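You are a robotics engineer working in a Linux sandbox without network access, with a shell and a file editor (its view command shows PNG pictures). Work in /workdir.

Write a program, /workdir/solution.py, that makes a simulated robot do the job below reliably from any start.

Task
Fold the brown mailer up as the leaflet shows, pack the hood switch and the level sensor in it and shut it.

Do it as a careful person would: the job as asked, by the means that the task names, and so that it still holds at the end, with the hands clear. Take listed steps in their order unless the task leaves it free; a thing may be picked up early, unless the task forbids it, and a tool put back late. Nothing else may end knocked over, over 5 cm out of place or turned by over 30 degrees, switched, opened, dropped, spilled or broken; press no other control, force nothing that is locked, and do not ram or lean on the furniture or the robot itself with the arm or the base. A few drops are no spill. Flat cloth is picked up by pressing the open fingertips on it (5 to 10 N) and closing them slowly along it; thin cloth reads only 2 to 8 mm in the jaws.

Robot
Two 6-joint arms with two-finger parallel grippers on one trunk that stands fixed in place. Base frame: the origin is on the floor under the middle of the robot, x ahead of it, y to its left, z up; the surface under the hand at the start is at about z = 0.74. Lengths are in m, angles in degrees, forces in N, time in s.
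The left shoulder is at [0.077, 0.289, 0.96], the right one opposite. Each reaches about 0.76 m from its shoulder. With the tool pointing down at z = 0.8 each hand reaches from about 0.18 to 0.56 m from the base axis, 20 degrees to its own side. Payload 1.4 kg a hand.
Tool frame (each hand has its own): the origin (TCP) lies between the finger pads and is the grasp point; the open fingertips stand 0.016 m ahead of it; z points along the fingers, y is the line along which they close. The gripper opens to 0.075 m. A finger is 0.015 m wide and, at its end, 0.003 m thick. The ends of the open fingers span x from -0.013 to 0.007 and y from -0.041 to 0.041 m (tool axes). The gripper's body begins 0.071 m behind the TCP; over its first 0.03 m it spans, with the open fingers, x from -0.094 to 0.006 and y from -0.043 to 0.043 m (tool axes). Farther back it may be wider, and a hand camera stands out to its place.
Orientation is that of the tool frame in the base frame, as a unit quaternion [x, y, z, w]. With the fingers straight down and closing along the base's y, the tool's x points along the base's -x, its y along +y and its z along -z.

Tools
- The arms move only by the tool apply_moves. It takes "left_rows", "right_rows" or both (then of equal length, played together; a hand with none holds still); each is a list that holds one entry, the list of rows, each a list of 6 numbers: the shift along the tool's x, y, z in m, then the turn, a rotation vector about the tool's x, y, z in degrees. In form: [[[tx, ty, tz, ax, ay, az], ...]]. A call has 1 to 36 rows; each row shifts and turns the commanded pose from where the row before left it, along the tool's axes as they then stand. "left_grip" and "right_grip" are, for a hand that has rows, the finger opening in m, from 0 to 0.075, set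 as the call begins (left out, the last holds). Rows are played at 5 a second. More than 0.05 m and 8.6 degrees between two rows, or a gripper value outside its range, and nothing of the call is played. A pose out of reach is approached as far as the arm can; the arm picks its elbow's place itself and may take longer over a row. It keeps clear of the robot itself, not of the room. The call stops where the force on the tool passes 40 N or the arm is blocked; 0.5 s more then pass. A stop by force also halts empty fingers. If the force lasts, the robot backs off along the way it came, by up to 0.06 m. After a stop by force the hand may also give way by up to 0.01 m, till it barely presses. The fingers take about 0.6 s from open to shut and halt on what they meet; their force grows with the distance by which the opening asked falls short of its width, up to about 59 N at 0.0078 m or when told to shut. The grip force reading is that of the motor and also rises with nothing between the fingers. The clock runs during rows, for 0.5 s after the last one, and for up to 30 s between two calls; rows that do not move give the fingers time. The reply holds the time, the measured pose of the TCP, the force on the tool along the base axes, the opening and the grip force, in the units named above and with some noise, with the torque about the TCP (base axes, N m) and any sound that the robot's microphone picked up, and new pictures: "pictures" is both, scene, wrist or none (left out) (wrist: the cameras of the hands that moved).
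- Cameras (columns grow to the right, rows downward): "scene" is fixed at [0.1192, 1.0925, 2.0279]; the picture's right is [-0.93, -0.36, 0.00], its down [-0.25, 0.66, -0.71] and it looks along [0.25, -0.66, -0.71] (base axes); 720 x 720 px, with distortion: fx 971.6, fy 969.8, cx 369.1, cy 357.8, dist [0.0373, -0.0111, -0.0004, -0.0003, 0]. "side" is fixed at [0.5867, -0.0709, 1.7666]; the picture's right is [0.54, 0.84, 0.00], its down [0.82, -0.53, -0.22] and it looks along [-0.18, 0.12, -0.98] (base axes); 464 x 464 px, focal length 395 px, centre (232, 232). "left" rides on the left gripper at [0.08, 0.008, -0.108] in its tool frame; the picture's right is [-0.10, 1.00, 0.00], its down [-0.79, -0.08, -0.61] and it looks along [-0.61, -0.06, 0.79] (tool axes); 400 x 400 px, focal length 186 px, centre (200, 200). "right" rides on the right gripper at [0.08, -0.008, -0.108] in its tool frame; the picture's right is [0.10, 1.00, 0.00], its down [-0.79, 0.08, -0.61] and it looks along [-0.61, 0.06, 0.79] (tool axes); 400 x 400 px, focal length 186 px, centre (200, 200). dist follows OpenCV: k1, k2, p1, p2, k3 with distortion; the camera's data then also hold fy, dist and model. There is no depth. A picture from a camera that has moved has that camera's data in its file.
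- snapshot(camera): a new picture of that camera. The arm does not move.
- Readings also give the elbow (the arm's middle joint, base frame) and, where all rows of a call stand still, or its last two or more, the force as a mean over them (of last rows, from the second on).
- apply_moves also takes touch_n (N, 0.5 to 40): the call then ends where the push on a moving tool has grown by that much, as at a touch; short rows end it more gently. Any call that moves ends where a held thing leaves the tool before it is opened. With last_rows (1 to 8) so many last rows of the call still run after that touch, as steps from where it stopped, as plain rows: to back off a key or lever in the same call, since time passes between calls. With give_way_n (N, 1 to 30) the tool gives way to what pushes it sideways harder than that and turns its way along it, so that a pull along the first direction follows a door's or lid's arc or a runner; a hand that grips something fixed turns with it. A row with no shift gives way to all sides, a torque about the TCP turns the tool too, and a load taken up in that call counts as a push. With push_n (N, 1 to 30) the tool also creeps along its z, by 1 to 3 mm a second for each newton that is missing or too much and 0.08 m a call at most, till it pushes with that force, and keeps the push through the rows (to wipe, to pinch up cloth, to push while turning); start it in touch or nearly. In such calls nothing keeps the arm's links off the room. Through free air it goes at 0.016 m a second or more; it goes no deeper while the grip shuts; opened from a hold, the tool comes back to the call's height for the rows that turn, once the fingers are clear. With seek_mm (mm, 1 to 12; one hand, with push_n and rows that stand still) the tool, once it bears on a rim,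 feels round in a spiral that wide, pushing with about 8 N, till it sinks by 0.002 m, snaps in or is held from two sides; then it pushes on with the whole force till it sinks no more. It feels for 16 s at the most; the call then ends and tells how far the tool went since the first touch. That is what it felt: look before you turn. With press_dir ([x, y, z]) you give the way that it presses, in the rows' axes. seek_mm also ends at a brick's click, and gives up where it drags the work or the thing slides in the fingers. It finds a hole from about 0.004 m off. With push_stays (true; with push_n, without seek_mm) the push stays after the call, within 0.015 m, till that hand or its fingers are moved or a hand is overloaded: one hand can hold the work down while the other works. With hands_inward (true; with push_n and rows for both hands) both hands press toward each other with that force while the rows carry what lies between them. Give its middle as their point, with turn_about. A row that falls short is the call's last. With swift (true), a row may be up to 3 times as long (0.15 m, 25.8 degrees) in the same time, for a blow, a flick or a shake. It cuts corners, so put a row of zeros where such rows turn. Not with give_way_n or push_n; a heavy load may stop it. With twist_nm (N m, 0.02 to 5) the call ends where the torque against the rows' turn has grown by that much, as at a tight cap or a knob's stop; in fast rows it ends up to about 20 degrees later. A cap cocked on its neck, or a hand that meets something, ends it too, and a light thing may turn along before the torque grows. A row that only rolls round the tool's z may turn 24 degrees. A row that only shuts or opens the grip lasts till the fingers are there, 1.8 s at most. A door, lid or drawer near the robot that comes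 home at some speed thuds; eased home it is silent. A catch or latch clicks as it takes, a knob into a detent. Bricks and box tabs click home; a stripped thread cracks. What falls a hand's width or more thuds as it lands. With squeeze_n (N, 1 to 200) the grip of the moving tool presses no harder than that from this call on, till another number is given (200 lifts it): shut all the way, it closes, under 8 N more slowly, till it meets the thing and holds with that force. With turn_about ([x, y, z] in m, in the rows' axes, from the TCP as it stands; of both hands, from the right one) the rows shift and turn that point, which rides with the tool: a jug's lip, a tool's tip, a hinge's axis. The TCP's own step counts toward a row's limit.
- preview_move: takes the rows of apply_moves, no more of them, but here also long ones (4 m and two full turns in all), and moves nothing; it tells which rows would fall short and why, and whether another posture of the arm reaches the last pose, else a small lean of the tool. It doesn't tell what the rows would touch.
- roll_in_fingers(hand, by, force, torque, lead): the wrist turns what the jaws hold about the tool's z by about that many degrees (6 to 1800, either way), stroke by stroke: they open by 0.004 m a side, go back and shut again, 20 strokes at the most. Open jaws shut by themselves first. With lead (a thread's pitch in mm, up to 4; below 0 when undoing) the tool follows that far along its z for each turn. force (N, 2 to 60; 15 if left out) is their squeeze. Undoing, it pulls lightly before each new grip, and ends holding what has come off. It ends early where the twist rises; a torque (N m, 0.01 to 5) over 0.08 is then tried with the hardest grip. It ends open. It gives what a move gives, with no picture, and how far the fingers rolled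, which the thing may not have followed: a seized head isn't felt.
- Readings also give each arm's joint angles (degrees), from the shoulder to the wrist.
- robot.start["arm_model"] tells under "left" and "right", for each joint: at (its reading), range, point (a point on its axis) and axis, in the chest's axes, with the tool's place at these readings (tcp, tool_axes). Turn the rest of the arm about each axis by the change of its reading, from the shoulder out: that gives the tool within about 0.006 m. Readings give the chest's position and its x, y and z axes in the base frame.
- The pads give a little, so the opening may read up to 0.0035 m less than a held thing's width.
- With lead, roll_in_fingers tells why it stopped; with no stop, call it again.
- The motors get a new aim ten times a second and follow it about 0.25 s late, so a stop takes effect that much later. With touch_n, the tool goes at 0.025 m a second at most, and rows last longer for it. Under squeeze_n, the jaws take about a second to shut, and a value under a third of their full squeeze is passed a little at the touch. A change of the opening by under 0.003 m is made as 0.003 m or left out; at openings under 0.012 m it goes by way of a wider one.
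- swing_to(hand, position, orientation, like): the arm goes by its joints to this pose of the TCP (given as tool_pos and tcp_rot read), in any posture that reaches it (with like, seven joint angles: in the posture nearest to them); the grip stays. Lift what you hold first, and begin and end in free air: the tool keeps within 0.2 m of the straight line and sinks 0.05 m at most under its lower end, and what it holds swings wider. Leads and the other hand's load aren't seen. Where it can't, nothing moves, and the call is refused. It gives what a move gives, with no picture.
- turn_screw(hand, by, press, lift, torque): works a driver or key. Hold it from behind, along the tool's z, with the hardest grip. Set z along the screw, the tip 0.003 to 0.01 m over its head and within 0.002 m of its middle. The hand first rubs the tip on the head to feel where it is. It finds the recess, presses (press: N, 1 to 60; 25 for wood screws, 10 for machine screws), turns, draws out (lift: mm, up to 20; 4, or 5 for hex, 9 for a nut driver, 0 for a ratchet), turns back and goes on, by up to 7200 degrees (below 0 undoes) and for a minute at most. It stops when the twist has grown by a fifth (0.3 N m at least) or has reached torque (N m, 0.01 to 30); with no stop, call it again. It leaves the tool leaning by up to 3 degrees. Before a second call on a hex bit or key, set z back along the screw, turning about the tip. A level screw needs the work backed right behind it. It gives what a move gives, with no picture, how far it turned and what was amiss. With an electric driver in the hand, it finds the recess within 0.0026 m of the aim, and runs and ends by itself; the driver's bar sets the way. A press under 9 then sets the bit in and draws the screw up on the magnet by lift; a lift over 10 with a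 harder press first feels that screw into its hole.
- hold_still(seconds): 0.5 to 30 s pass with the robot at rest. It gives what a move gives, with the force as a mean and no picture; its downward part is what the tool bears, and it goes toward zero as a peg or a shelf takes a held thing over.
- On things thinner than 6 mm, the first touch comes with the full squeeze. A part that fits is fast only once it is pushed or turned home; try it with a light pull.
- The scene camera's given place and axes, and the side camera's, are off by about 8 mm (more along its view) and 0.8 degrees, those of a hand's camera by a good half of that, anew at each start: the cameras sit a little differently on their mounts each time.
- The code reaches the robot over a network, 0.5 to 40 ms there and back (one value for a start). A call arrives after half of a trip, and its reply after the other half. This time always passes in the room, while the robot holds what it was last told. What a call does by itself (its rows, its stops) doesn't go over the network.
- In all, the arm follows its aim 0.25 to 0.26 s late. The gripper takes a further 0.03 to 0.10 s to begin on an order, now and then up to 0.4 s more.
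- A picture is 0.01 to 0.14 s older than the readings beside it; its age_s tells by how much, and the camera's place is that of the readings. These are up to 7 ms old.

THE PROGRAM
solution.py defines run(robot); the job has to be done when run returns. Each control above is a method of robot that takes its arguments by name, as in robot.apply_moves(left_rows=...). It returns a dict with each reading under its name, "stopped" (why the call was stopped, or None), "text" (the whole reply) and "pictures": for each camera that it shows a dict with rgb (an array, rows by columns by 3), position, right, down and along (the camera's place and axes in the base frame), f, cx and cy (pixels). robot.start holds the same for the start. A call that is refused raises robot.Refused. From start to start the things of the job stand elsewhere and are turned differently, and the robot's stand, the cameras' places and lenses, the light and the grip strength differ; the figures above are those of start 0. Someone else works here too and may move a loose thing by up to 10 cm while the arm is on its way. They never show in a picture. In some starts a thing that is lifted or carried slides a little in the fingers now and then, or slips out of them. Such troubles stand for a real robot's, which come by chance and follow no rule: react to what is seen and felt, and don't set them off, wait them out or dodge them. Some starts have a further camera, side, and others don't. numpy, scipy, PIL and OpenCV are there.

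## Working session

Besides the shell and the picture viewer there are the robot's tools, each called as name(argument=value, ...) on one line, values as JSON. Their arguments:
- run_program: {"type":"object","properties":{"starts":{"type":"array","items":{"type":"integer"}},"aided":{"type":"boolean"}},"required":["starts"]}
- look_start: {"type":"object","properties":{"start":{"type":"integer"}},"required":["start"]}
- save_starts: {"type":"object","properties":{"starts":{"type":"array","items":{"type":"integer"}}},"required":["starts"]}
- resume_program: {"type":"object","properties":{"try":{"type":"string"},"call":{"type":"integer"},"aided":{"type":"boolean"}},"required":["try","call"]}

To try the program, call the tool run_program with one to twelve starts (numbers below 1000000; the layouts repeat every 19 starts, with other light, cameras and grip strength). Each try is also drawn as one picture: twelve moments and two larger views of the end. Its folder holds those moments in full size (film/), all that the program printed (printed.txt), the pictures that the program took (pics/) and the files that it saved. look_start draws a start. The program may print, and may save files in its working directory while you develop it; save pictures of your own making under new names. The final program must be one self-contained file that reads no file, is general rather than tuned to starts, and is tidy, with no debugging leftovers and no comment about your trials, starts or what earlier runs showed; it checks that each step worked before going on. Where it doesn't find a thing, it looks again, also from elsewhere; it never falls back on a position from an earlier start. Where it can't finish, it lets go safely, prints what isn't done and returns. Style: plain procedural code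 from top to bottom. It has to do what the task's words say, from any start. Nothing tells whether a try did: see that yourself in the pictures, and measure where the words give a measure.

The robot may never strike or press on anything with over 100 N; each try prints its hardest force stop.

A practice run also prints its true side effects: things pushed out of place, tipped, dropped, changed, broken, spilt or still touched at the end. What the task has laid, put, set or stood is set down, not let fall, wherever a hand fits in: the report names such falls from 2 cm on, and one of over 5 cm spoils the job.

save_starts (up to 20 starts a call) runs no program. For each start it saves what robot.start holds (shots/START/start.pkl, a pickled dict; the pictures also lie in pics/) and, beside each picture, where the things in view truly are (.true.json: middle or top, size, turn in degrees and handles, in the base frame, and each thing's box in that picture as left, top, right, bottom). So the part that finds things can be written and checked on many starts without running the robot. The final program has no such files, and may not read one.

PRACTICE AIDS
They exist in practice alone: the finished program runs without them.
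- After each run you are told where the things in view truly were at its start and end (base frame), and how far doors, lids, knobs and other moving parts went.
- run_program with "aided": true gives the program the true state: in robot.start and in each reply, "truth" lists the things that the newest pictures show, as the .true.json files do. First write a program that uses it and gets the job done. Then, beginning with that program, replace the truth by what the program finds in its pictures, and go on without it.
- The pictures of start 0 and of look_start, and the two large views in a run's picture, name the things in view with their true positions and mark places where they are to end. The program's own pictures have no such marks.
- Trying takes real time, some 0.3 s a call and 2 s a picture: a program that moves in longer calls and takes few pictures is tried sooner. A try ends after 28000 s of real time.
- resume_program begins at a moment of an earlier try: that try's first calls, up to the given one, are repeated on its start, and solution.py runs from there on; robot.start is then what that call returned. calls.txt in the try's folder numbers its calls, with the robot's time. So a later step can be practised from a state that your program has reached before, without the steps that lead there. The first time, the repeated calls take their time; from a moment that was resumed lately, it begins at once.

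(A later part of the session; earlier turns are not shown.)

```bash
cd /workdir; cat my/steps.py
```

```text
from ops import *
KEEP=.61;YIELD=10
HIDE=()
def brief(): return ' '.join(t for t in angles().split(',t')[-1].split() if t.split('=')[0] not in S.__dict__.get('hide',()))
def note(*a):
    if not S.dry: print(*a,brief());return
    i=getattr(S,'seen',0);S.seen=len(S.cmds)
    m=min([shelf(T,w) for k,T,w in S.cmds[i:]]+[1])
    if m<.006: print('shelf %.0f at'%(m*1000),a[0])
def wait(t):
    if not S.dry: take(S.robot.hold_still(seconds=t))
def expect(name,a):
    if S.dry: S.A[name]=a
def lift_ear(h,side,wall,top=36,force=24,squeeze=11):
    out=Y*SIDE[side];k=np.cross(out,Z);p=PANELS[wall][1]*.073+out*.078+Z*.002;w=.057
    G=grasp(p+out*w/2,lean((-X,8)),out,-X,(.004,0,.016));tip=tf(inv(G),p)
    T=lambda a: about(p,k*np.radians(a))@G
    F=lambda a: load(T(a),-force*Z-out*5,tip,k*.1*np.clip(a/10,0,1))
    press(h,T(-2),w,force,tip,.02)
    go(**{h:F(-2),h+'_grip':.02},rest=4,squeeze_n=squeeze);note(state(h),tips(h))
    for b in np.linspace(-2,top,9)[1:].reshape(2,4):
        go(**{h:[F(a) for a in b]},turn=1.8,rest=0);note(tips(h),state(h))
    let_go(h,S.r[h+'_gripper_width']+.016,2)
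    go(**{h:[S.M@sh(Z*.015+out*.004)@T(top*.8),S.M@sh(Z*.06)@T(top/3)]},rest=0);expect(side+' '+wall+' ear',18)
def raise_wall(h,wall,top,t,squeeze=25,force=10):
    out=Y*SIDE[h];d=PANELS[wall][1];k=np.cross(d,Z);v=.1-t*1e-4;p=d*.0515+out*v+Z*.002;hinge=d*.049+out*v+Z*MID
    G=grasp(p+d*.025,lean((out,t)),X,out,(.004+t*1e-4,0,.016));tip=tf(inv(G),hinge);G=about(p,k*np.radians(-1.5))@G
    T=lambda a: about(hinge,k*np.radians(a))@G
    F=lambda a,m=1: load(T(a),-force*Z,tip,k*m*.38*min(1,a/12))
    press(h,T(0),.059,4,tip,.035);note('pressed',tips(h))
    grip(h,0.02,n=3,squeeze_n=squeeze);note(state(h),tips(h))
    go(**{h:[F(a) for a in np.linspace(0,top,9)]},turn=3,rest=0);note(tips(h),state(h))
    wait(4)
    rest=KEEP*(top-YIELD)
    go(**{h:F(rest+2,0)},turn=4)
    let_go(h,.06,2);B=local(h)
    go(**{h:S.M@B@sh(-Z*.04)},rest=0);expect(wall,rest)
def ear_grasp(h,wall,a,e,t=48,r=.020,v=.117):
    d=PANELS[wall][1];out=Y*SIDE[h];G=grasp(d*(.049+r)+out*v+Z*MID,-d-out*np.tan(np.radians(t)),Z,out)
    return panel(h+' '+wall+' ear',{wall:a,h+' '+wall+' ear':e})@G
def wall_angle(h,wall):
    n=local(h)[:3,1]*np.sign(ear_grasp(h,wall,0,0)[2,1]);return np.degrees(np.arctan2(-n@PANELS[wall][1],n[2]))%360
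def resume(robot,f):
    restore(robot,f)
    if S.dry: sync_dry()
    else: wait(.5);look()
def sync_dry():
    S.dry=False;sync();S.dry=True
def tipped(b): return about(X*.05,Y*np.radians(b))
def ear_angle(a): return np.interp(a,[88,120,145,153],[0,-12,-21,-32])
def pinch_ear(h,wall,start,tilt=0,w=.034):
    a0=S.A[wall];e0=S.A[h+' '+wall+' ear'];G=tipped(tilt)@ear_grasp(h,wall,start-tilt,e0)
    G[:3,3]=((tipped(tilt)@ear_grasp(h,wall,a0,e0))[:3,3]*(1 if tilt else .5)+G[:3,3]*(0 if tilt else .5))
    go(**{h:[S.M@sh(Z*.04)@G@sh(-Z*.07),S.M@G@sh(-Z*.045)],h+'_grip':w},step=.04,turn=8,squeeze_n=200,rest=0)
    go(**{h:S.M@G},step=.012);note('at',diff(local(h),G).round(1))
    grip(h,0,2);note(state(h),'%.1f'%wall_angle(h,wall))
def bend(h,wall,top,start,tilt=0,force=7,hold=6):
    ear=h+' '+wall+' ear';a0=S.A[wall];e0=S.A[ear];d=PANELS[wall][1];k=np.cross(d,Z)
    e=lambda a: ear_angle(a)+e0*np.interp(a,[start,max(100,start+5)],[1,0])
    b=lambda a: np.interp(a,[start,start+22],[tilt,0])
    T=lambda a: tipped(b(a))@ear_grasp(h,wall,a-b(a),e(a));hinge=d*.049+Y*SIDE[h]*.085
    F=lambda a,m: load(T(a),-Z*(force*min(1,m/.3)*(1-b(a)/45)+max(0,m-.38)*25),tf(inv(T(a)),hinge),k*m)
    m=lambda a: min(.03*(a-a0),.38)+.2*np.clip((a-134)/12,0,1)
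    for part in np.array_split(np.linspace(start,top,int((top-start)/5)+2),4):
        go(**{h:[F(a,m(a)) for a in part]},rest=0);note('%.0f %.1f'%(part[-1],wall_angle(h,wall)),state(h),diff(local(h),T(part[-1])).round(0))
    extra=0
    for i in range(3):
        wait(.5);err=top-wall_angle(h,wall);note('err %.1f'%err)
        if err<1: break
        extra+=err;go(**{h:F(top+extra,m(top))})
    wait(hold);note('held %.1f'%wall_angle(h,wall),felt(h))
    rest=KEEP*(top-YIELD)
    e=lambda a: min(-8,ear_angle(a));b=lambda a: 0
    go(**{h:[F(a,m(top)*(a-rest)/(top-rest)) for a in np.linspace(top,rest,9)[1:]]},turn=8);note('back %.1f'%wall_angle(h,wall),diff(local(h),T(rest)).round(0))
    expect(wall,rest);expect(ear,-8)
    return T(rest)
def tip_back(h,tilt):
    p=tf(panel('tuck',S.A),[.222,SIDE[h]*.035,.004]);T=lambda b: held(tf(tipped(b),p),180-SIDE[h]*30,45,SIDE[h]*25)
    go(**{h:S.M@T(-10),h+'_grip':0},step=.04,turn=8,rest=0,squeeze_n=200);go(**{h:[S.M@T(b) for b in(0,tilt/2,tilt)]},step=.01);note('tipped')
    return T
def hold(h,force=12,v=.05):
    out=Y*SIDE[h];G=grasp(-X*.0735+out*v+Z*MID,X-out*np.tan(np.radians(33)),Z,out);T=lambda a: panel('front',{'front':a})@G;a0=S.A['front']
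    go(**{h:S.M@T(a0)@sh(-Z*.06),h+'_grip':.03},step=.04,turn=8,rest=0,squeeze_n=200);go(**{h:S.M@T(a0)},step=.012)
    grip(h,0,2);S.held=T(88);bear(h,force);note('held',state(h))
def borne(force): return load(S.held,-Z*force,tf(inv(S.held),[-.049,S.held[1,3]*.6,0]))
def bear(h,force): go(**{h:borne(force)},step=.01)
def fold_ear(h,wall,top=150,hold=2.5):
    ear=h+' '+wall+' ear';s=SIDE[h];A=dict(S.A,front=88);e0=A[ear];point=PANELS[wall][1]*.077+Y*s*.117-Z*.003
    B=lambda a: panel(ear,dict(A,**{ear:a}))
    T=lambda a: held(tf(B(a),point),225*s,*((38,48*s) if wall=='back' else (5,40*s)))
    F=lambda a,m=1: (T(a),B(a)[:3,2]*m*np.clip(.28*(a-e0),0,3+.008*a))
    go(**{h:[S.M@T(e0-30)@sh(-Z*.08)],h+'_grip':0},step=.04,turn=8,rest=0,squeeze_n=200);go(**{h:S.M@T(e0-30)},step=.015,rest=0)
    for part in np.array_split(np.linspace(e0-15,top,14),3):
        go(**{h:[load(*F(a)) for a in part]},step=.008,rest=0);note('%.0f'%part[-1],(miss(h,T(part[-1]),END)*1000).round(0))
    follow(h,[F(top)],END,limit=5,rounds=3,tol=.003);wait(hold);note('held')
    go(**{h:[load(*F(a,(a-75)/(top-75))) for a in np.linspace(top,75,6)[1:]]+[S.M@T(70)@sh(-Z*.08)]},step=.02,rest=0);expect(ear,80);note('done')
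def carry(h,G,M):
    go(**{h:[sh(Z*.002)@tool(h),M@sh(Z*.002)@G,M@G]},step=.015,turn=4);S.M=M
def leave(h):
    let_go(h,.028,2);B=local(h);go(**{h:[S.M@B@sh(-Z*.04),S.M@sh(Z*.03)@B@sh(-Z*.08)]},rest=0)
def item_grasp(h,p,across,t=0):
    """Tool pose over a thing at p, closing along that direction."""
    home=unit((np.array([.06,.3*SIDE[h],0])-p)*[1,1,0]);cam=np.cross(Z,across);cam*=np.sign(cam@home)
    return grasp(p,lean((cam,t)),across,cam,(.002,0,.016))
def shift_item(h,name,to):
    t=S.truth[name];p=np.r_[t['centre'][:2],.744];across=np.r_[cs(t['yaw']+90),0];G=item_grasp(h,p,across)
    go(**{h:sh(Z*.06)@G,h+'_grip':.072},step=.045,turn=8,squeeze_n=200,rest=0);go(**{h:G},step=.015)
    grip(h,0,n=5,squeeze_n=20);note(state(h))
    H=sh(np.r_[to-p[:2],0])@G
    go(**{h:[sh(Z*.03)@G,sh(Z*.03)@H]},step=.025,rest=0);go(**{h:H},step=.01);note(state(h))
    let_go(h,.072,2);go(**{h:sh(Z*.08)@H},rest=0)
def dry(run):
    S.dry=True;S.log=[];S.cmds=[];S.seen=0
    try: run(None)
    except Stuck as e: print('STUCK',e)
    for h in HANDS:
        Q=np.array([q for k,q,T in S.log if k==h])
        if len(Q): L=S.arm[h]['lim'];print(h,'margins',np.degrees(np.minimum(Q-L[:,0],L[:,1]-Q).min(0)).round(),'shelf',round(min(shelf(T,w) for k,T,w in S.cmds+[(h,PARK[h],0)] if k==h)*1000))
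    last={};hc=[999];wc=[999];W=[-.044,0,-.2]
    for k,T,w in S.cmds:
        last[k]=(T,w)
        if len(last)==2:
            a,b=last['left'],last['right'];hc.append(min(hands_clear(*a,*b),hands_clear(*b,*a)));wc.append(np.linalg.norm(tf(a[0],W)-tf(b[0],W))*1000)
    print('hands %.0f (row %d/%d) wrists %.0f'%(min(hc),np.argmin(hc),len(hc),min(wc)))
def resume(robot,f,n=None):
    restore(robot,f);S.n=n or S.n
    if S.dry: sync_dry()
    else: wait(.5);look()
def ear_path(h,wall,A):
    ear=h+' '+wall+' ear';s=SIDE[h];B=lambda a: panel(ear,dict(A,**{ear:a}))
    def T(a,out=0):
        if wall=='front': return held(tf(B(a),-X*.077+Y*s*.117-Z*.003)+Y*s*out,225*s,5,40*s)
        p=tf(B(a),X*np.interp(a,[60,140],[.072,.066])+Y*s*.117-Z*.003)
        return held(p+Y*s*out,225*s,np.interp(a,[0,110],[max(A['back']-82,-2),40]),48*s)
    return B,T
def fold_ear(h,wall,top=165,hold=2):
    ear=h+' '+wall+' ear';A=dict(S.A);e0=A[ear];B,T=ear_path(h,wall,A)
    F=lambda a,m=1: load(T(a),B(a)[:3,2]*m*np.clip(.2*(a-e0),0,2.2))
    go(**{h:[S.M@sh(Z*.05)@T(e0-25,.05)],h+'_grip':0},step=.04,turn=8,rest=0,squeeze_n=200);go(**{h:[S.M@T(e0-25,.035),S.M@T(e0-25)]},step=.015,rest=0)
    for part in np.array_split(np.linspace(e0-15,top,15),3):
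        go(**{h:[F(a) for a in part]},step=.008,rest=0);note('%.0f'%part[-1],(miss(h,T(part[-1]),END)*1000).round(0))
    wait(hold);note('held')
    go(**{h:[F(a,(a-85)/(top-85)) for a in np.linspace(top,85,5)[1:]]+[S.M@T(75),S.M@T(75)@sh(-Z*.08)]},step=.02,rest=0);expect(ear,90)
def lid_grasp(h,a):
    out=Y*SIDE[h];return panel('back',{'back':a})@grasp(X*.124+out*.066+Z*MID,-X-out*np.tan(np.radians(64)),Z,out)
def hold_lid(h):
    G=lid_grasp(h,S.A['back']);out=Y*SIDE[h]
    go(**{h:[S.M@sh(out*.09+Z*.03)@G],h+'_grip':.06},step=.04,turn=8,rest=0,squeeze_n=200);go(**{h:[S.M@sh(out*.06+Z*.01)@G,S.M@G]},step=.015)
    grip(h,0,3);note('lid held',state(h))
def lid_borne(h,force,a=90): G=lid_grasp(h,a);return load(G,-Z*force-X*force/12,tf(inv(G),[.049,SIDE[h]*.035,.075]))
def side_pose(h,v,z,out,back,w):
    s=SIDE[h];R=rx(-s*out)@ry(-back)@DOWN;tip=np.array([.003,-s*w/2,.016])
    return pose(np.array([-.003,s*v,z])-R@tip,R),tip
def side_arc(a): return np.array([.0882,MID])+.095*np.array(cs(a))
def top_arc(b): return np.array([.085,.057])+.04*np.array(cs(90+b))
def under_side(h):
    G=side_pose(h,.18,.007,60,15,0)[0];out=Y*SIDE[h]
    go(**{h:[S.M@sh(out*.05+Z*.05)@G],h+'_grip':0},step=.04,turn=8,rest=0,squeeze_n=200);go(**{h:[S.M@sh(out*.04+Z*.002)@G,S.M@G]},step=.015)
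def roll_side(h):
    s=SIDE[h]
    def F(p,out,back,w,f,a): G,tip=side_pose(h,*p,out,back,w);return load(G,np.array([0,-s*cs(a)[1],cs(a)[0]])*f,tip)
    def rep(t): snap(h);note(t,tips(h),state(h))
    for part in((15,30,45),(60,75,90)):
        go(**{h:[F(side_arc(a),np.interp(a,[20,90],[60,30]),np.interp(a,[10,60],[15,38]),0,2,a) for a in part]},step=.012,rest=0);rep(part[-1])
    go(**{h:[F(top_arc(b),30-b/3,38,0,4,90+b) for b in(10,20,30)]},step=.01,rest=0);rep('b30')
    go(**{h:[F(top_arc(45),15,38,.06,4,135)],h+'_grip':.06},step=.012,rest=0);rep('b45')
    for b,w in((70,.06),(95,.06),(120,.06),(140,.04),(160,.026),(180,.01)):
        go(**{h:[F(top_arc(b)-[.008*max(0,b-120)/60,0],max(0,30-b/3),38,w,5*np.interp(b,[120,180],[1,.3]),min(90+b,180))],h+'_grip':w if b<180 else 0},step=.008,squeeze_n=30,rest=2);rep('b%d'%b)
def top_arc(b): return np.array([.085,.057])+np.interp(b,[0,60,120,180],[.034,.030,.032,.040])*np.array(cs(90+b))
def side_arc(a): return np.array([.0882,MID])+.090*np.array(cs(a))
def roll_side(h):
    s=SIDE[h]
    def F(p,out,back,w,f,a): G,tip=side_pose(h,*p,out,back,w);return load(G,np.array([0,-s*cs(a)[1],cs(a)[0]])*f,tip)
    def rep(t): snap(h);note(t,tips(h),state(h))
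    for part,w in(((15,30,45),0),((65,78,90),.052)):
        go(**{h:[F(side_arc(a),np.interp(a,[20,90],[60,30]),np.interp(a,[10,60],[15,38]),w,1,a) for a in part],h+'_grip':w},step=.012,rest=0);rep(part[-1])
    for part in((15,30,45),(60,75,90),(105,120)):
        go(**{h:[F(top_arc(b),max(0,30-b/3),38,.052,2.5,min(180,90+b)) for b in part]},step=.008,rest=0);rep('b%d'%part[-1])
    for b,w in((140,.036),(160,.024),(180,.01)):
        go(**{h:[F(top_arc(b)-[.005*max(0,b-120)/60,0],0,38,w,1.5,180)],h+'_grip':w if b<180 else 0},step=.008,squeeze_n=30,rest=2);rep('b%d'%b)
def top_arc(b): return np.array([.085,.057])+np.interp(b,[0,60,90,120,150,180],[.034,.028,.028,.033,.042,.047])*np.array(cs(90+b))
def sounds(): return [l for l in S.r['text'].split('\n') if 'sound' in l or 'click' in l or 'hear' in l]
def roll_side(h):
    s=SIDE[h]
    def F(p,out,back,w,f,a): G,tip=side_pose(h,*p,out,back,w);return load(G,np.array([0,-s*cs(a)[1],cs(a)[0]])*f,tip)
    def rep(t): snap(h);note(t,tips(h),state(h),*sounds())
    for part,w in(((15,30,45),0),((65,78,90),.052)):
        go(**{h:[F(side_arc(a),np.interp(a,[20,90],[60,30]),np.interp(a,[10,60],[15,38]),w,1,a) for a in part],h+'_grip':w},step=.012,rest=0)
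    for part in((15,30,45,60,75,90),(105,120)):
        go(**{h:[F(top_arc(b),max(0,30-b/3),38,.052,2.5,min(180,90+b)) for b in part]},step=.008,rest=0);rep('b%d'%part[-1])
    for b,w in((140,.038),(155,.028),(168,.019),(180,.01)):
        go(**{h:[F(top_arc(b)-[.005*max(0,b-120)/60,0],0,38,w,2.5,180)],h+'_grip':w if b<180 else 0},step=.008,squeeze_n=30,rest=2);rep('b%d'%b)
def side_grasp(h): return side_pose(h,.0845,.018,0,38,0)[0]
def side_borne(h,force): G=side_grasp(h);return load(G,-Z*force,tf(inv(G),[0,SIDE[h]*.06,0]))
def flap_path(h,name,A):
    s=SIDE[h];B=lambda a: panel(name,dict(A,**{name:a}))
    def T(a,out=0):
        if name=='tuck': return held(tf(B(a),[.231,s*.05,-.003])+Y*s*out,110*s,np.interp(a,[0,150],[-5,32]),52*s)
        return held(tf(B(a),[.149,s*.110,-.003])+Y*s*out,200*s,np.interp(a,[0,110],[5,58]),np.interp(a,[0,110],[52,62])*s)
    return B,T
def fold_flap(h,name,push,top=168,hold=2):
    A=dict(S.A);e0=A.get(name,0);B,T=flap_path(h,name,A)
    F=lambda a,m=1: load(T(a),B(a)[:3,2]*m*np.clip(.2*(a-e0),0,push))
    go(**{h:[S.M@sh(Z*.03)@T(e0-25,.06)],h+'_grip':0},step=.04,turn=8,rest=0,squeeze_n=200);go(**{h:[S.M@T(e0-25,.04),S.M@T(e0-25)]},step=.015,rest=0)
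    for part in np.array_split(np.linspace(e0-15,top,15),3):
        go(**{h:[F(a) for a in part]},step=.008,rest=0);snap(h);note('%.0f'%part[-1],(miss(h,T(part[-1]),END)*1000).round(0))
    wait(hold);note('held')
    go(**{h:[F(a,(a-90)/(top-90)) for a in np.linspace(top,90,5)[1:]]+[S.M@T(75),S.M@T(75)@sh(-Z*.08)]},step=.02,rest=0);expect(name,95)
def seat(h,widths=((.016,.006),(.013,.004),(.0095,.004))):
    for w,z in widths:
        G,tip=side_pose(h,.0895-w,z,0,38,w);go(**{h:load(G,-Z*5,tip),h+'_grip':w},rest=3,squeeze_n=200);snap(h);note(w,tips(h),state(h))
def shut_lid(h):
    s=SIDE[h];B=lambda a: panel('lid',dict(S.A,lid=a));T=lambda a,out=0: held(tf(B(a),[.178,s*.045,-.003])+Y*s*out,110*s,0,np.interp(a,[0,70],[50,25])*s)
    go(**{h:[S.M@sh(Z*.06)@T(-12,.06),S.M@T(-12)],h+'_grip':0},step=.03,rest=0)
    for part in((0,15,30),(40,50),(60,70),(80,90)):
        go(**{h:[load(T(a),B(a)[:3,2]*2) for a in part]},step=.008,rest=0);snap(h);note(part[-1],(miss(h,T(part[-1]),END)*1000).round(0))
    for f in(6,12): go(**{h:load(T(90),-Z*f)},rest=4);snap(h);note('press',f,(miss(h,T(90),END)*1000).round(0))
    go(**{h:[S.M@T(90),S.M@sh(Z*.1)@T(90)]},step=.012)
def leave_side(h):
    G=local(h);go(**{h:[S.M@side_pose(h,.088,.02,10,38,0)[0],S.M@side_pose(h,.088,.065,15,38,0)[0],S.M@side_pose(h,.12,.1,20,30,0)[0]]},rest=0,step=.03)
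def flatten_top(h):
    s=SIDE[h]
    def F(p,out,w,f=(0,0)): G,tip=side_pose(h,*p,out,38-out*.3,w);return load(G,np.array([0,s*f[0],f[1]]),tip)
    def rep(t): snap(h);note(t,tips(h),state(h))
< truncated lines 225-301 >
...,sq*1.4))]},step=.004);rep('slid')
        if S.clicks>n or S.dry: break
        let_go(h,.016);go(**{h:F((.083,.026),0,38,0,0,0)},step=.008)
def pack(h,name,v,width):
    t=S.truth[name];p=np.r_[t['centre'][:2],.7445];along=np.r_[cs(t['yaw']),0];tip=(.002,0,.014)
    C=[grasp(p+d*.004,lean((d,38)),np.cross(Z,d),d,tip)@sh([0,0,0]) for d in(along,-along)];C=[sh(-2*d*.004)@G for G,d in zip(C,(along,-along))]
    m=[room(h,G,.07)[0] for G in C];G=C[int(m[1][0]>m[0][0])]
    if S.dry: print(np.round(m))
    go(**{h:sh(Z*.07)@G,h+'_grip':.072},step=.045,turn=8,squeeze_n=200,rest=0);snap(h);go(**{h:G},step=.015)
    grip(h,0,n=5,squeeze_n=25);note(state(h))
    H=S.M@grasp([.010,v,.0078],lean((-X,38)),Y,-X,tip)
    go(**{h:[sh(Z*.09)@G,sh(Z*.085-S.M[:3,0]*.02+S.M[:3,1]*SIDE[h]*.16)@H,sh(Z*.08-S.M[:3,0]*.008)@H]},step=.03,rest=0);snap(h);go(**{h:H},step=.012);note(state(h),tips(h))
    let_go(h,width+.012,2);go(**{h:sh(Z*.09-S.M[:3,0]*.008)@H},rest=0)
def front_grasp(h): out=Y*SIDE[h];return panel('front',{'front':89})@grasp(-X*.080+out*.04+Z*MID,X-out*np.tan(np.radians(45)),Z,out)
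def front_borne(h,f): G=front_grasp(h);return load(G,-Z*f,tf(inv(G),[-.03,SIDE[h]*.03,0]))
def hold_front(h):
    G=front_grasp(h)
    if S.dry: report('front',[(sh(Z*z)@G,.03,S.A,()) for z in(0,.02,.04)])
    go(**{h:[S.M@sh(Z*.04+Y*SIDE[h]*.05-X*.03)@G,S.M@sh(Z*.04)@G],h+'_grip':.03},step=.04,turn=8,rest=0,squeeze_n=200);go(**{h:S.M@G},step=.012)
    grip(h,0,2);go(**{h:front_borne(h,16)});note('held',state(h))
def leave_front(h):
    G=front_grasp(h);go(**{h:front_borne(h,0)});let_go(h,.025);go(**{h:[S.M@sh(Z*.04)@G,S.M@sh(Z*.06+Y*SIDE[h]*.1-X*.02)@G]},rest=0)
def flap_pose(h,name,A):
    """Pose whose front finger's tip lies at (reach, ahead) from the flap's hinge, in the lid's axes."""
    s=SIDE[h];L=panel('lid',A);d,r=PANELS[name][1:]
    hinge=d*r+Z*MID+(Y*s*.03 if name=='tuck' else X*.150)
    R=L[:3,:3]@grasp([0,0,0],-X-Y*s*np.tan(np.radians(38 if name=='tuck' else 74)),Z,Y*s)[:3,:3];sg=np.sign(R[:,1]@L[:3,2])
    def T(reach,ahead,w):
        tip=np.array([.004 if name=='tuck' else 0,sg*w/2,.016]);return pose(tf(L,hinge+d*reach+Z*ahead)-R@tip,R),tip
    return T,lambda a: L[:3,:3]@(Z*cs(a)[0]-d*cs(a)[1]),L[:3,:3]@d
def wrap_flap(h,name,f,hold=1,last=.008):
    A=dict(S.A);a0=A.get(name,0);T,n,d=flap_pose(h,name,A);r=.041 if name=='tuck' else .038
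    def arc(a,w): c,s=cs(a);return T(r*c+.0015*s,r*s-.0045*max(c,0),w)
    G=arc(a0-25,0)[0];out=Y*SIDE[h]
    if S.dry: report(name,[(arc(a,w)[0],w,dict(A,**{name:max(a,a0)}),(name,)) for a,w in((a0-25,0),(30,0),(60,.052),(90,.052),(115,.052))]+[(T(-x,w-.003,w)[0],w,A,(name,'lid')) for x,w in((.022,.036),(.024,.026),(.025,.016),(.025,.008))])
    go(**{h:[S.M@sh(d*.035+out*.03+Z*.01)@G,S.M@sh(d*.02)@G],h+'_grip':0},step=.04,turn=8,rest=0,squeeze_n=200);go(**{h:[S.M@G,S.M@arc(a0-3,0)[0]]},step=.012,rest=0)
    k=1
    for a in np.arange(115,a0+8,-17)[::-1]:
        w=.052 if a>55 else 0;G,tip=arc(a,w);F=k*f*np.interp(a-a0,[0,15,115],[0,.55,1])
        go(**{h:load(G,n(a)*F,tip),h+'_grip':w},step=.008)
        e=miss(h,G,tip);lag=e@n(a);k*=np.clip(1+.7*lag/(n(a)@np.linalg.solve(stiffness(h,tip),n(a)))/max(F,2),.7,1.4)
        note('%.0f'%a,'F%.1f'%F,(e*1000).round(0))
    snap(h)
    for x,w,m in((.022,.036,.7),(.024,.026,.5),(.025,.016,.3),(.025,last,0)):
        G,tip=T(-x,w-.003,w);go(**{h:load(G,-d*F*m,tip),h+'_grip':w},step=.008,rest=2);note(state(h),(miss(h,G,tip)*1000).round(0))
    wait(hold);snap(h)
    go(**{h:[S.M@T(-.022,.03,.04)[0],S.M@T(-.01,.05,.062)[0],S.M@T(.035,.05,.062)[0]],h+'_grip':.062},step=.012,rest=0);expect(name,100);note('left')
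def lid_borne(h,force,a=90): G=lid_grasp(h,a);return load(G,-Z*force-X*force/7,tf(inv(G),[.049,SIDE[h]*.035,.06]))
def wrap_flap(h,name,f,hold=1,last=.008):
    A=dict(S.A);a0=A.get(name,0);T,n,d=flap_pose(h,name,A);r=.036 if name=='tuck' else .033
    def arc(a,w): c,s=cs(a);return T(r*c+.0015*s,r*s-.0045*max(c,0),w)
    G=arc(a0-25,0)[0];out=Y*SIDE[h]
    go(**{h:[S.M@sh(d*.04+out*.03+Z*.01)@G,S.M@sh(d*.025)@G],h+'_grip':0},step=.04,turn=8,rest=0,squeeze_n=200);go(**{h:[S.M@G,S.M@arc(a0-3,0)[0]]},step=.012,rest=0)
    extra=np.zeros(3)
    for a in np.arange(115,a0+8,-17)[::-1]:
        w=.048 if a>55 else 0;G,tip=arc(a,w);F=f*np.interp(a-a0,[0,15,90],[0,.6,1])
        go(**{h:load(G,n(a)*F+extra,tip),h+'_grip':w},step=.008)
        e=miss(h,G,tip);extra+=.6*stiffness(h,tip)@e
        note('%.0f'%a,extra.round(1),(e*1000).round(0))
    snap(h)
    for x,w,m in((.020,.034,.7),(.023,.025,.5),(.025,.016,.3),(.025,last,0))[:0 if name=='tuck' else 4]:
        G,tip=T(-x,w-.003,w);go(**{h:load(G,-d*F*m,tip),h+'_grip':w},step=.008,rest=1)
    wait(hold);snap(h);note(state(h),(miss(h,G,tip)*1000).round(0))
    if name=='tuck': go(**{h:[S.M@arc(90,.048)[0],S.M@arc(60,.048)[0],S.M@T(.06,.02,.048)[0]]},step=.012,rest=0);expect(name,65);return
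    go(**{h:[S.M@T(-.022,.03,.04)[0],S.M@T(-.01,.05,.062)[0],S.M@T(.035,.05,.062)[0]],h+'_grip':.062},step=.012,rest=0);expect(name,92)
def ridge_pose(h,a,w,tuck=106,up=0):
    s=SIDE[h];R=ry(-np.interp(a,[0,55,75],[0,17,30]))@grasp([0,0,0],lean((Y*s,38)),X,Y*s)[:3,:3];tip=np.array([.004,-np.sign(R[0,1])*w/2,.016])
    return pose(tf(panel('tuck',dict(S.A,lid=a,tuck=tuck)),[.223,s*.002,0])+Z*up-R@tip,R),tip
def shut_lid(h):
    s=SIDE[h];a0=S.A['lid'];t=S.A['tuck']
    def F(a,w,tuck,f): G,tip=ridge_pose(h,a,w,tuck);return load(G,-Z*f,tip)
    def rep(a,w,tuck): G,tip=ridge_pose(h,a,w,tuck);snap(h);note(a,(miss(h,G,tip)*1000).round(0),state(h),S.truth['brown mailer']['centre'])
    go(**{h:[S.M@sh(Y*s*.08)@ridge_pose(h,a0,.04,t,.05)[0],S.M@ridge_pose(h,a0,.04,t,.03)[0]],h+'_grip':.04},step=.04,turn=8,rest=0,squeeze_n=200)
    go(**{h:[S.M@ridge_pose(h,a0,.04,t)[0],F(a0+3,.04,t+8,2)]},step=.01);rep(a0+3,.04,t+8)
    for part in((12,20,26),(33,40,46)):
        go(**{h:[F(a,.04,t+5,2) for a in part]},step=.006);rep(part[-1],.04,t+5)
    go(**{h:F(48,.031,114,2),h+'_grip':.031},rest=2);rep(48,.031,114)
    for part in((55,62),(68,72)):
        go(**{h:[F(a,.031,114,2) for a in part]},step=.006);rep(part[-1],.031,114)
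    B=lambda a: panel('lid',dict(S.A,lid=a));R=ridge_pose(h,72,0)[0][:3,:3]
    def P(a,f,tilt,w=.05):
        Q=ry(28-tilt)@R;tip=np.array([.004,np.sign(Q[0,1])*w/2,.016]);return load(pose(tf(B(a),[.173,s*.002,0])-Q@tip,Q),-Z*f,tip)
    go(**{h:[P(74,2,20),P(80,2,5),P(88,3,-8)],h+'_grip':.05},step=.006,turn=5);snap(h);note('down',tips(h))
    for f in(6,12,18): go(**{h:P(91,f,-8)},rest=4);snap(h);note('press',f,tips(h))
    go(**{h:[P(89,0,-8),sh(Z*.1)@P(89,0,-8)[0]]},step=.012)
def ridge_pose(h,a,deep=.005):
    s=SIDE[h];Q=ry(-np.interp(a,[0,20,62],[0,0,28]));R=Q@grasp([0,0,0],lean((Y*s,38)),X,Y*s)[:3,:3]
    return pose(tf(panel('lid',dict(S.A,lid=a)),[.198,s*.002,MID])+Q@[-np.interp(a,[0,30],[.005,0]),0,-deep]-R@END,R)
def shut_lid(h):
    s=SIDE[h];a0=S.A['lid'];w=.018
    F=lambda a: load(ridge_pose(h,a),-Z*np.interp(a,[0,20,40,60],[6,4.5,3,2.3])-X*np.interp(a-a0,[0,6,20],[0,1,0]))
    def rep(a): snap(h);note(a,(miss(h,ridge_pose(h,a),END)*1000).round(0),state(h),S.truth['brown mailer']['centre'])
    go(**{h:[S.M@sh(Y*s*.08)@ridge_pose(h,a0,-.05),S.M@ridge_pose(h,a0,-.03)],h+'_grip':w},step=.04,turn=8,rest=0,squeeze_n=200)
    go(**{h:[S.M@ridge_pose(h,a0,0),F(a0)]},step=.006);rep(a0)
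    for part in((5,10,15,20),(28,35,40),(48,55),(62,70)):
        go(**{h:[F(a) for a in part]},step=.006);rep(part[-1])
    for a,f in((80,2.5),(90,3),(90,7),(90,12),(90,18)):
        go(**{h:load(ridge_pose(h,a),-Z*f)},rest=3,step=.006);rep(a)
    go(**{h:[S.M@ridge_pose(h,90),S.M@ridge_pose(h,90,-.01),S.M@sh(Z*.1)@ridge_pose(h,90,-.01)]},step=.012)
def ridge_grasp(h,a,w,deep=.024,lag=0):
    s=SIDE[h];L=panel('lid',dict(S.A,lid=a));R=ry(lag)@L[:3,:3]@grasp([0,0,0],-X-Y*s*np.tan(np.radians(38)),Z,Y*s)[:3,:3]
    tip=np.array([.004,-np.sign(R[:,1]@L[:3,2])*w/2,.016]);return pose(tf(L,[.198-deep,s*.03,0])-R@tip,R),tip
def shut_lid(h):
    s=SIDE[h];a0=S.A['lid'];T,n,d=flap_pose(h,'tuck',S.A);c=np.eye(4)
    def rep(a,G,tip): snap(h);note(a,(miss(h,G,tip)*1000).round(0),state(h),S.truth['brown mailer']['centre'])
    go(**{h:[S.M@sh(Y*s*.05)@T(.05,.033,.048)[0],S.M@c@T(.02,.033,.048)[0]],h+'_grip':.048},step=.04,turn=8,rest=0,squeeze_n=200)
    go(**{h:S.M@c@T(-.015,.031,.048)[0]},step=.008)
    for x,w in((.020,.034),(.023,.025),(.024,.016)):
        go(**{h:S.M@c@T(-x,w-.003,w)[0],h+'_grip':w},step=.008,rest=1)
    go(**{h:S.M@ridge_grasp(h,a0,.006)[0],h+'_grip':0},rest=2);rep(a0,*ridge_grasp(h,a0,.006))
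    def F(a): G=ridge_grasp(h,a,.006)[0];return load(G,-Z*7*min(1,(a-a0)/8),tf(inv(G),[.049,0,.055]),-Y*.22*min(1,(a-a0)/8))
    for part in((4,8,14,20),(28,35,40),(46,52)):
        go(**{h:[F(a) for a in part]},step=.01);rep(part[-1],*ridge_grasp(h,part[-1],.006))
    def P(a,w,lag,f): G,tip=ridge_grasp(h,a,w,.024,lag);return load(G,-Z*f,tip)
    go(**{h:P(54,.006,0,2.5)})
    for a,w,lag,f in((57,.016,12,2.5),(62,.024,24,2.5),(72,.028,38,2.5),(76,.045,52,2.5),(84,.045,75,2.5),(90,.045,90,3),(90,.045,90,7),(90,.045,90,12),(90,.045,90,18)):
        go(**{h:P(a,w,lag,f),h+'_grip':w},rest=2,step=.006);rep(a,*ridge_grasp(h,a,w,.024,lag))
    G=P(88,.045,88,0)[0];go(**{h:[G,sh(Z*.01)@G,sh(Z*.1)@G]},step=.012)

def shut_lid(h):
    s=SIDE[h];a0=S.A['lid'];t0=S.A['tuck'];T,n,d=flap_pose(h,'tuck',S.A);c=np.eye(4)
    def rep(a,G,tip): snap(h);note(a,(miss(h,G,tip)*1000).round(0),state(h),S.truth['brown mailer']['centre'])
    def arc(a,w=.048): co,si=cs(a);G,tip=T(.034*co+.0015*si,.034*si-.0045*max(co,0),w);return c@G,tip
    G=arc(t0-12)[0]
    go(**{h:[S.M@sh(Y*s*.05+Z*.04)@G,S.M@sh(Z*.025)@G],h+'_grip':.048},step=.04,turn=8,rest=0,squeeze_n=200)
    go(**{h:[S.M@G]+[load(arc(a)[0],-Z*3*(a-t0)/(112-t0),arc(a)[1]) for a in np.linspace(t0,112,5)]},step=.008);rep(112,*arc(112))
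    def P(a,w,lag,f,g=0): G,tip=ridge_grasp(h,a,w,.018,lag);return load(G,-Z*f-X*g,tip*[1,min(1,a/30-1),1])
    go(**{h:P(a0+2,.032,0,4.5),h+'_grip':.032},rest=2);rep(a0,*ridge_grasp(h,a0+2,.032,.018))
    for part in((6,10,15,20),(28,35,40),(48,55),(62,70)):
        go(**{h:[P(a,.032,max(0,a-35),np.interp(a,[0,20,40],[4.5,3.2,2.3]),np.interp(a,[0,20],[1,0])) for a in part]},step=.008);rep(part[-1],*ridge_grasp(h,part[-1],.032,.018,max(0,part[-1]-35)))
    for a,w,lag,f in((74,.042,50,3),(82,.042,72,3.5),(90,.042,90,4),(90,.042,90,8),(90,.042,90,14)):
        go(**{h:P(a,w,lag,f),h+'_grip':w},rest=2,step=.006);rep(a,*ridge_grasp(h,a,w,.018,lag))
    wait(5)
    G=P(88,.042,88,0)[0];go(**{h:[G,sh(Z*.01)@G,sh(Z*.1)@G]},step=.012)
def crack(h,name,top=55):
    s=SIDE[h];A=dict(S.A);a0=A.get(name,0);tuck=name=='tuck'
    G=grasp([.214,s*.025,MID] if tuck else [.150,s*.094,MID],-X-Y*s*np.tan(np.radians(38 if tuck else 55)),Z,Y*s)
    T=lambda a: panel(name,dict(A,**{name:a}))@G;k=axis(name,A)*(.18 if tuck else .1)
    if S.dry: report(name,[(T(a),w,dict(A,**{name:a}),(name,)) for a,w in((a0,.04),(top,0),(top*.6,.025))])
    go(**{h:[S.M@sh(Y*s*.04)@T(a0)@sh(-Z*.07),S.M@T(a0)@sh(-Z*.055)],h+'_grip':.04},step=.04,turn=8,rest=0,squeeze_n=200);go(**{h:S.M@T(a0)},step=.015)
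    grip(h,0,2);note(name,state(h))
    go(**{h:[load(T(a),M=k) for a in np.linspace(a0,top,10)[1:]]},turn=8);note('bent',diff(local(h),T(top)).round(0))
    go(**{h:[S.M@T(a) for a in np.linspace(top,top*.55,4)[1:]]},turn=8,rest=0)
    let_go(h,.025,1);go(**{h:S.M@T(top*.55)@sh(-Z*.06)},rest=0);expect(name,26)
def wrap_flap(h,name,f,hold=1,last=.008):
    A=dict(S.A);a0=A.get(name,0);T,n,d=flap_pose(h,name,A);r=.038 if name=='tuck' else .034
    def arc(a,w,r=r): c,s=cs(a);return T(r*c+.0015*s,r*s-.0045*max(c,0),w)
    go(**{h:[S.M@arc(a0,.046,.07)[0],S.M@arc(a0-18,.046,.066)[0]],h+'_grip':.046},step=.04,turn=8,rest=0,squeeze_n=200);go(**{h:[S.M@arc(a0-22,.046)[0],S.M@arc(a0-3,.046)[0]]},step=.012,rest=0)
    extra=np.zeros(3)
    for a in np.arange(118,a0+10,-18)[::-1]:
        w=.046;G,tip=arc(a,w);F=f*np.interp(a,[35,60],[0,1])
        go(**{h:load(G,n(a)*F+extra,tip),h+'_grip':w},step=.008)
        e=miss(h,G,tip);extra+=.6*stiffness(h,tip)@e
        note('%.0f'%a,(e*1000).round(0))
    if name=='tuck': go(**{h:[S.M@arc(90,.048)[0],S.M@arc(60,.048)[0],S.M@T(.06,.02,.048)[0],S.M@sh(Y*SIDE[h]*.13)@T(.06,.02,.048)[0]]},step=.02,rest=0);expect(name,65);return
    for x,w,m in((.020,.034,.7),(.023,.025,.5),(.025,.016,.3),(.025,last,0)):
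        G,tip=T(-x,w-.003,w);go(**{h:load(G,-d*F*m,tip),h+'_grip':w},step=.008,rest=1)
    wait(hold);snap(h);note(state(h),(miss(h,G,tip)*1000).round(0))
    go(**{h:[S.M@T(-.022,.03,.04)[0],S.M@T(-.01,.05,.062)[0],S.M@T(.035,.05,.062)[0]],h+'_grip':.062},step=.012,rest=0);expect(name,92)
def see(h): snap(h);sync()
def side_grasp(h): return grasp([-.025,SIDE[h]*.0847,.043],lean((-X,48)),Y,-X,END)
def side_borne(h,f): G=side_grasp(h);return load(G,-Z*f,tf(inv(G),[-.015,SIDE[h]*.055,0]))
def hold_side(h,f=8):
    G=side_grasp(h)
    if S.dry: report('side',[(G@sh(-Z*z),w,dict(S.A,lid=a,tuck=t),(h+' outer',h+' inner',h+' top',h+' front ear')) for z,w,a,t in((0,.034,0,65),(.02,.034,0,65),(0,.01,25,120),(0,.026,25,120),(0,.026,32,120))])
    go(**{h:[S.M@sh(Z*.06+Y*SIDE[h]*.05)@G,S.M@sh(Z*.04)@G],h+'_grip':.034},step=.04,turn=8,rest=0,squeeze_n=200);go(**{h:S.M@G},step=.012)
    grip(h,0,3,squeeze_n=30);go(**{h:side_borne(h,f)});note('held',state(h))
def leave_side_hold(h):
    G=side_grasp(h);let_go(h,.026,2);go(**{h:[S.M@sh(Z*.035-X*.008)@G,S.M@sh(Z*.06+Y*SIDE[h]*.12-X*.01)@G]},rest=0)
def shut_lid(h):
    s=SIDE[h];o='left' if h=='right' else 'right';a0=S.A['lid'];t0=S.A['tuck'];T,n,d=flap_pose(h,'tuck',S.A);c=np.eye(4)
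    def rep(a,G,tip): snap(h);note(a,(miss(h,G,tip)*1000).round(0),state(h),S.truth['brown mailer']['centre'])
    def arc(a,w=.044): co,si=cs(a);G,tip=T(.031*co+.0015*si,.031*si-.0045*max(co,0),w);return c@G,tip
    G=arc(t0-12)[0]
    go(**{h:[S.M@sh(Y*s*.05+Z*.04)@G,S.M@sh(Z*.025)@G],h+'_grip':.044},step=.04,turn=8,rest=0,squeeze_n=200)
    go(**{h:[S.M@G]+[load(arc(a)[0],-Z*.7*(a-t0)/(115-t0),arc(a)[1]) for a in np.linspace(t0,115,5)]},step=.008);rep(115,*arc(115))
    def P(a,w,lag,f,g=0): G,tip=ridge_grasp(h,a,w,.016,lag);return load(G,-Z*f-X*g,tip*[1,min(1,a/30-1),1])
    go(**{h:P(a0,.032,0,1),h+'_grip':.032},rest=2);rep(a0,*ridge_grasp(h,a0,.032,.016))
    go(**{h:[P(a,.032,0,1,g) for a,g in((5,1),(10,2),(15,2),(18,1),(20,.3))]},step=.008);rep(20,*ridge_grasp(h,20,.032,.016))
    leave_side_hold(o);rep(20,*ridge_grasp(h,20,.032,.016))
    for part in((25,30,35,40),(48,55),(62,70)):
        go(**{h:[P(a,.032,max(0,a-35),1.2) for a in part]},step=.008);rep(part[-1],*ridge_grasp(h,part[-1],.032,.016,max(0,part[-1]-35)))
    for a,w,lag,f in((74,.042,50,1.5),(82,.042,72,2),(90,.042,90,3),(90,.042,90,7),(90,.042,90,14)):
        go(**{h:P(a,w,lag,f),h+'_grip':w},rest=2,step=.006);rep(a,*ridge_grasp(h,a,w,.016,lag))
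    wait(5)
    G=P(88,.042,88,0)[0];go(**{h:[G,sh(Z*.01)@G,sh(Z*.1)@G]},step=.012)
```

```bash
cd /workdir; sed -n 222,303p my/steps.py
```

```text
    s=SIDE[h]
    def F(p,out,w,f=(0,0)): G,tip=side_pose(h,*p,out,38-out*.3,w);return load(G,np.array([0,s*f[0],f[1]]),tip)
    def rep(t): snap(h);note(t,tips(h),state(h))
    go(**{h:[F((.05,.015),0,.042),F((.05,.055),0,.042)],h+'_grip':.042},step=.012);rep('open')
    go(**{h:[F((.068,.068),25,.028)],h+'_grip':.028},step=.012)
    go(**{h:[F((.081,.066),40,.012,(-2,0))],h+'_grip':.012},step=.012);rep('over')
    for f in(8,16,24): go(**{h:F((.081,.059),40,.012,(-3,-f))},rest=5);rep(f)
    wait(4)
    go(**{h:[F((.081,.059),40,.012,(-2,0)),F((.081,.066),40,.012,(-1,0))]});rep('up')
    go(**{h:[F((.05,.06),0,.042)],h+'_grip':.042},step=.012)
    go(**{h:[F((.05,.03),0,.042)]},step=.012);rep('in')
    seat(h,((.028,.024),(.02,.016),(.016,.012),(.013,.008),(.0095,.004)))
def leave_lid(h,a=88):
    go(**{h:lid_borne(h,0,a)});let_go(h,.05);go(**{h:S.M@sh(Y*SIDE[h]*.1+Z*.03)@local(h)})
def press_front(h,top=158,hold=5):
    s=SIDE[h];a0=S.A['front'];B=lambda a: panel('front',{'front':a});T=lambda a: held(tf(B(a),[-.092,s*.045,0]),100*s,np.interp(a,[80,150],[38,25]),22*s)
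    F=lambda a,m=1: load(T(a),m*(B(a)[:3,2]*(np.clip(.13*(a-a0),0,9)+np.clip(.3*(a-135),0,7))-Z*np.clip(.1*(a-a0),0,2)))
    if S.dry: report('press',[(T(a),0,dict(S.A,front=max(a,a0)),()) for a in(a0-20,a0,110,135,top)])
    go(**{h:[S.M@T(a0-25)@sh(-Z*.07)],h+'_grip':0},step=.04,turn=8,rest=0,squeeze_n=200);go(**{h:S.M@T(a0-25)},step=.015,rest=0)
    for part in np.array_split(np.linspace(a0-10,top,15),5):
        go(**{h:[F(a) for a in part]},step=.008,rest=0);note('%.0f'%part[-1],(miss(h,T(part[-1]),END)*1000).round(0))
    wait(hold);note('held')
    go(**{h:[F(a,(a-90)/(top-90)) for a in np.linspace(top,90,6)[1:]]+[S.M@T(65),S.M@T(65)@sh(-Z*.07)]},step=.012,rest=0);expect('front',90)
def lid_tipped(h,b,force=3): G=tipped(b)@lid_grasp(h,S.A['back']-2);return load(G,-Z*force,tf(inv(G),[.049,0,0]))
def nip_ear(h,hold=2):
    s=SIDE[h];ear=h+' front ear';e0=S.A[ear];R=grasp([0,0,0],lean((Y*s,45)),X,Y*s)[:3,:3]
    def T(a,w):
        c,n=cs(a);p=np.array([-.049+.032*n-.0015*c,s*(.085+.032*c+.0015*n),.032])
        tip=np.array([-.004+.004*max(c,0),np.sign(R[0,1])*(w/2+.003*max(c,0)),.014]);return pose(p-R@tip,R),tip
    def F(a,w,f): G,tip=T(a,w);return load(G,f*np.array([cs(a)[0],-s*cs(a)[1],0]),tip)
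    if S.dry: report('nip',[(T(a,w)[0],w,dict(S.A,**{ear:max(a,e0),'front':90}),()) for a,w in((e0-25,.04),(e0,.04),(30,.04),(60,.04),(100,.04),(135,.03),(152,.019),(172,.008))])
    G=T(e0-25,.04)[0]
    go(**{h:S.M@sh(Z*.05)@G,h+'_grip':.04},step=.04,turn=8,rest=0,squeeze_n=200);go(**{h:S.M@G},step=.015,rest=0)
    go(**{h:[F(a,.04,np.clip(.1*(a-e0),0,1.5)) for a in np.linspace(e0-15,110,12)]},step=.008,rest=0);note(110,tips(h))
    for a,w,f in((135,.03,1),(152,.019,.5),(170,.009,0)):
        go(**{h:F(a,w,f),h+'_grip':w},step=.02);note(a,tips(h),state(h))
    wait(hold);snap(h);note('held')
    go(**{h:S.M@T(135,.03)[0],h+'_grip':.03},step=.02,rest=0)
    go(**{h:[S.M@T(a,.042)[0] for a in(105,75)]+[S.M@sh(Z*.05+Y*s*.01)@T(75,.042)[0]],h+'_grip':.042},step=.02,rest=0);expect(ear,92)
_ear_path=ear_path
def ear_path(h,wall,A):
    if wall=='back': return _ear_path(h,wall,A)
    ear=h+' front ear';s=SIDE[h];B=lambda a: panel(ear,dict(A,**{ear:a,'front':min(A['front'],89)}))
    def T(a,out=0):
        az,back,left=[np.interp(a,[0,60,110,165],v) for v in((245,215,210,210),(35,22,15,-3),(28,39,45,45))]
        return held(tf(B(a),[-.063,s*.121,-.003])+(Y*s+Z)*out*.7,az*s,back,left*s)
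    return B,T
def roll_side(h):
    s=SIDE[h]
    def F(p,out,back,w,f,a): G,tip=side_pose(h,*p,out,back,w);return load(G,np.array([0,-s*cs(a)[1],cs(a)[0]])*f,tip)
    def rep(t): snap(h);note(t,tips(h),state(h))
    for part,w in(((15,30,45),0),((65,78,90),.052)):
        go(**{h:[F(side_arc(a),np.interp(a,[20,90],[60,30]),np.interp(a,[10,60],[15,38]),w,1,a) for a in part],h+'_grip':w},step=.012,rest=0)
    for part in((15,30,45,60,75,90),(105,120)):
        go(**{h:[F(top_arc(b),max(0,30-b/3),38,.052,2.5,min(180,90+b)) for b in part]},step=.008,rest=0);rep('b%d'%part[-1])
    for b,w in((140,.038),(155,.028)):
        go(**{h:[F(top_arc(b)-[.005*max(0,b-120)/60,0],0,38,w,2.5,180)],h+'_grip':w},step=.008,rest=2);rep('b%d'%b)
    n=S.clicks
    for w,z in((.024,.012),(.020,.008),(.0165,.005),(.013,.004),(.0095,.004)):
        G,tip=side_pose(h,.0895-w,z,0,38,w);go(**{h:load(G,-Z*6,tip),h+'_grip':w},rest=3);rep(w)
        if S.clicks>n: break
def wrap_side(h):
    o='left' if h=='right' else 'right';G=lid_grasp(o,S.A['back']-4)
    go(**{o:[S.M@G,S.M@sh(Z*.025)@G]},step=.01);note('lifted')
    under_side(h);note('under',tips(h))
    go(**{o:[S.M@G,lid_borne(o,3),lid_borne(o,18,92)]},step=.01);look(o)
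    roll_side(h)
def roll_side(h):
    s=SIDE[h]
    def F(p,out,back,w,f,a): G,tip=side_pose(h,*p,out,back,w);return load(G,np.array([0,-s*cs(a)[1],cs(a)[0]])*f,tip)
    def rep(t): snap(h);note(t,tips(h),state(h))
    for part,w in(((15,30,45),0),((65,78,90),.052)):
        go(**{h:[F(side_arc(a),np.interp(a,[20,90],[60,30]),np.interp(a,[10,60],[15,38]),w,1,a) for a in part],h+'_grip':w},step=.012,rest=0)
    go(**{h:[F(top_arc(b),max(0,30-b/3),38,.052,2.5,min(180,90+b)) for b in range(15,121,15)]},step=.008,rest=0);rep('b120')
    for w,z in((.038,.028),(.028,.022),(.019,.022),(.0105,.025)):
        go(**{h:F((.0905-w,z),0,38,w,1.5,180),h+'_grip':w},step=.008,rest=2);rep(w)
    n=S.clicks
    for sq in(9,14,20):
        grip(h,0,2,squeeze_n=sq);rep('shut')
        go(**{h:[F((.0847,z),0,38,0,f,180) for z,f in((.022,sq*.7),(.016,sq*1.4),(.010,sq*1.4))]},step=.004);rep('slid')
        if S.clicks>n or S.dry: break
        let_go(h,.016);go(**{h:F((.083,.026),0,38,0,0,0)},step=.008)
```

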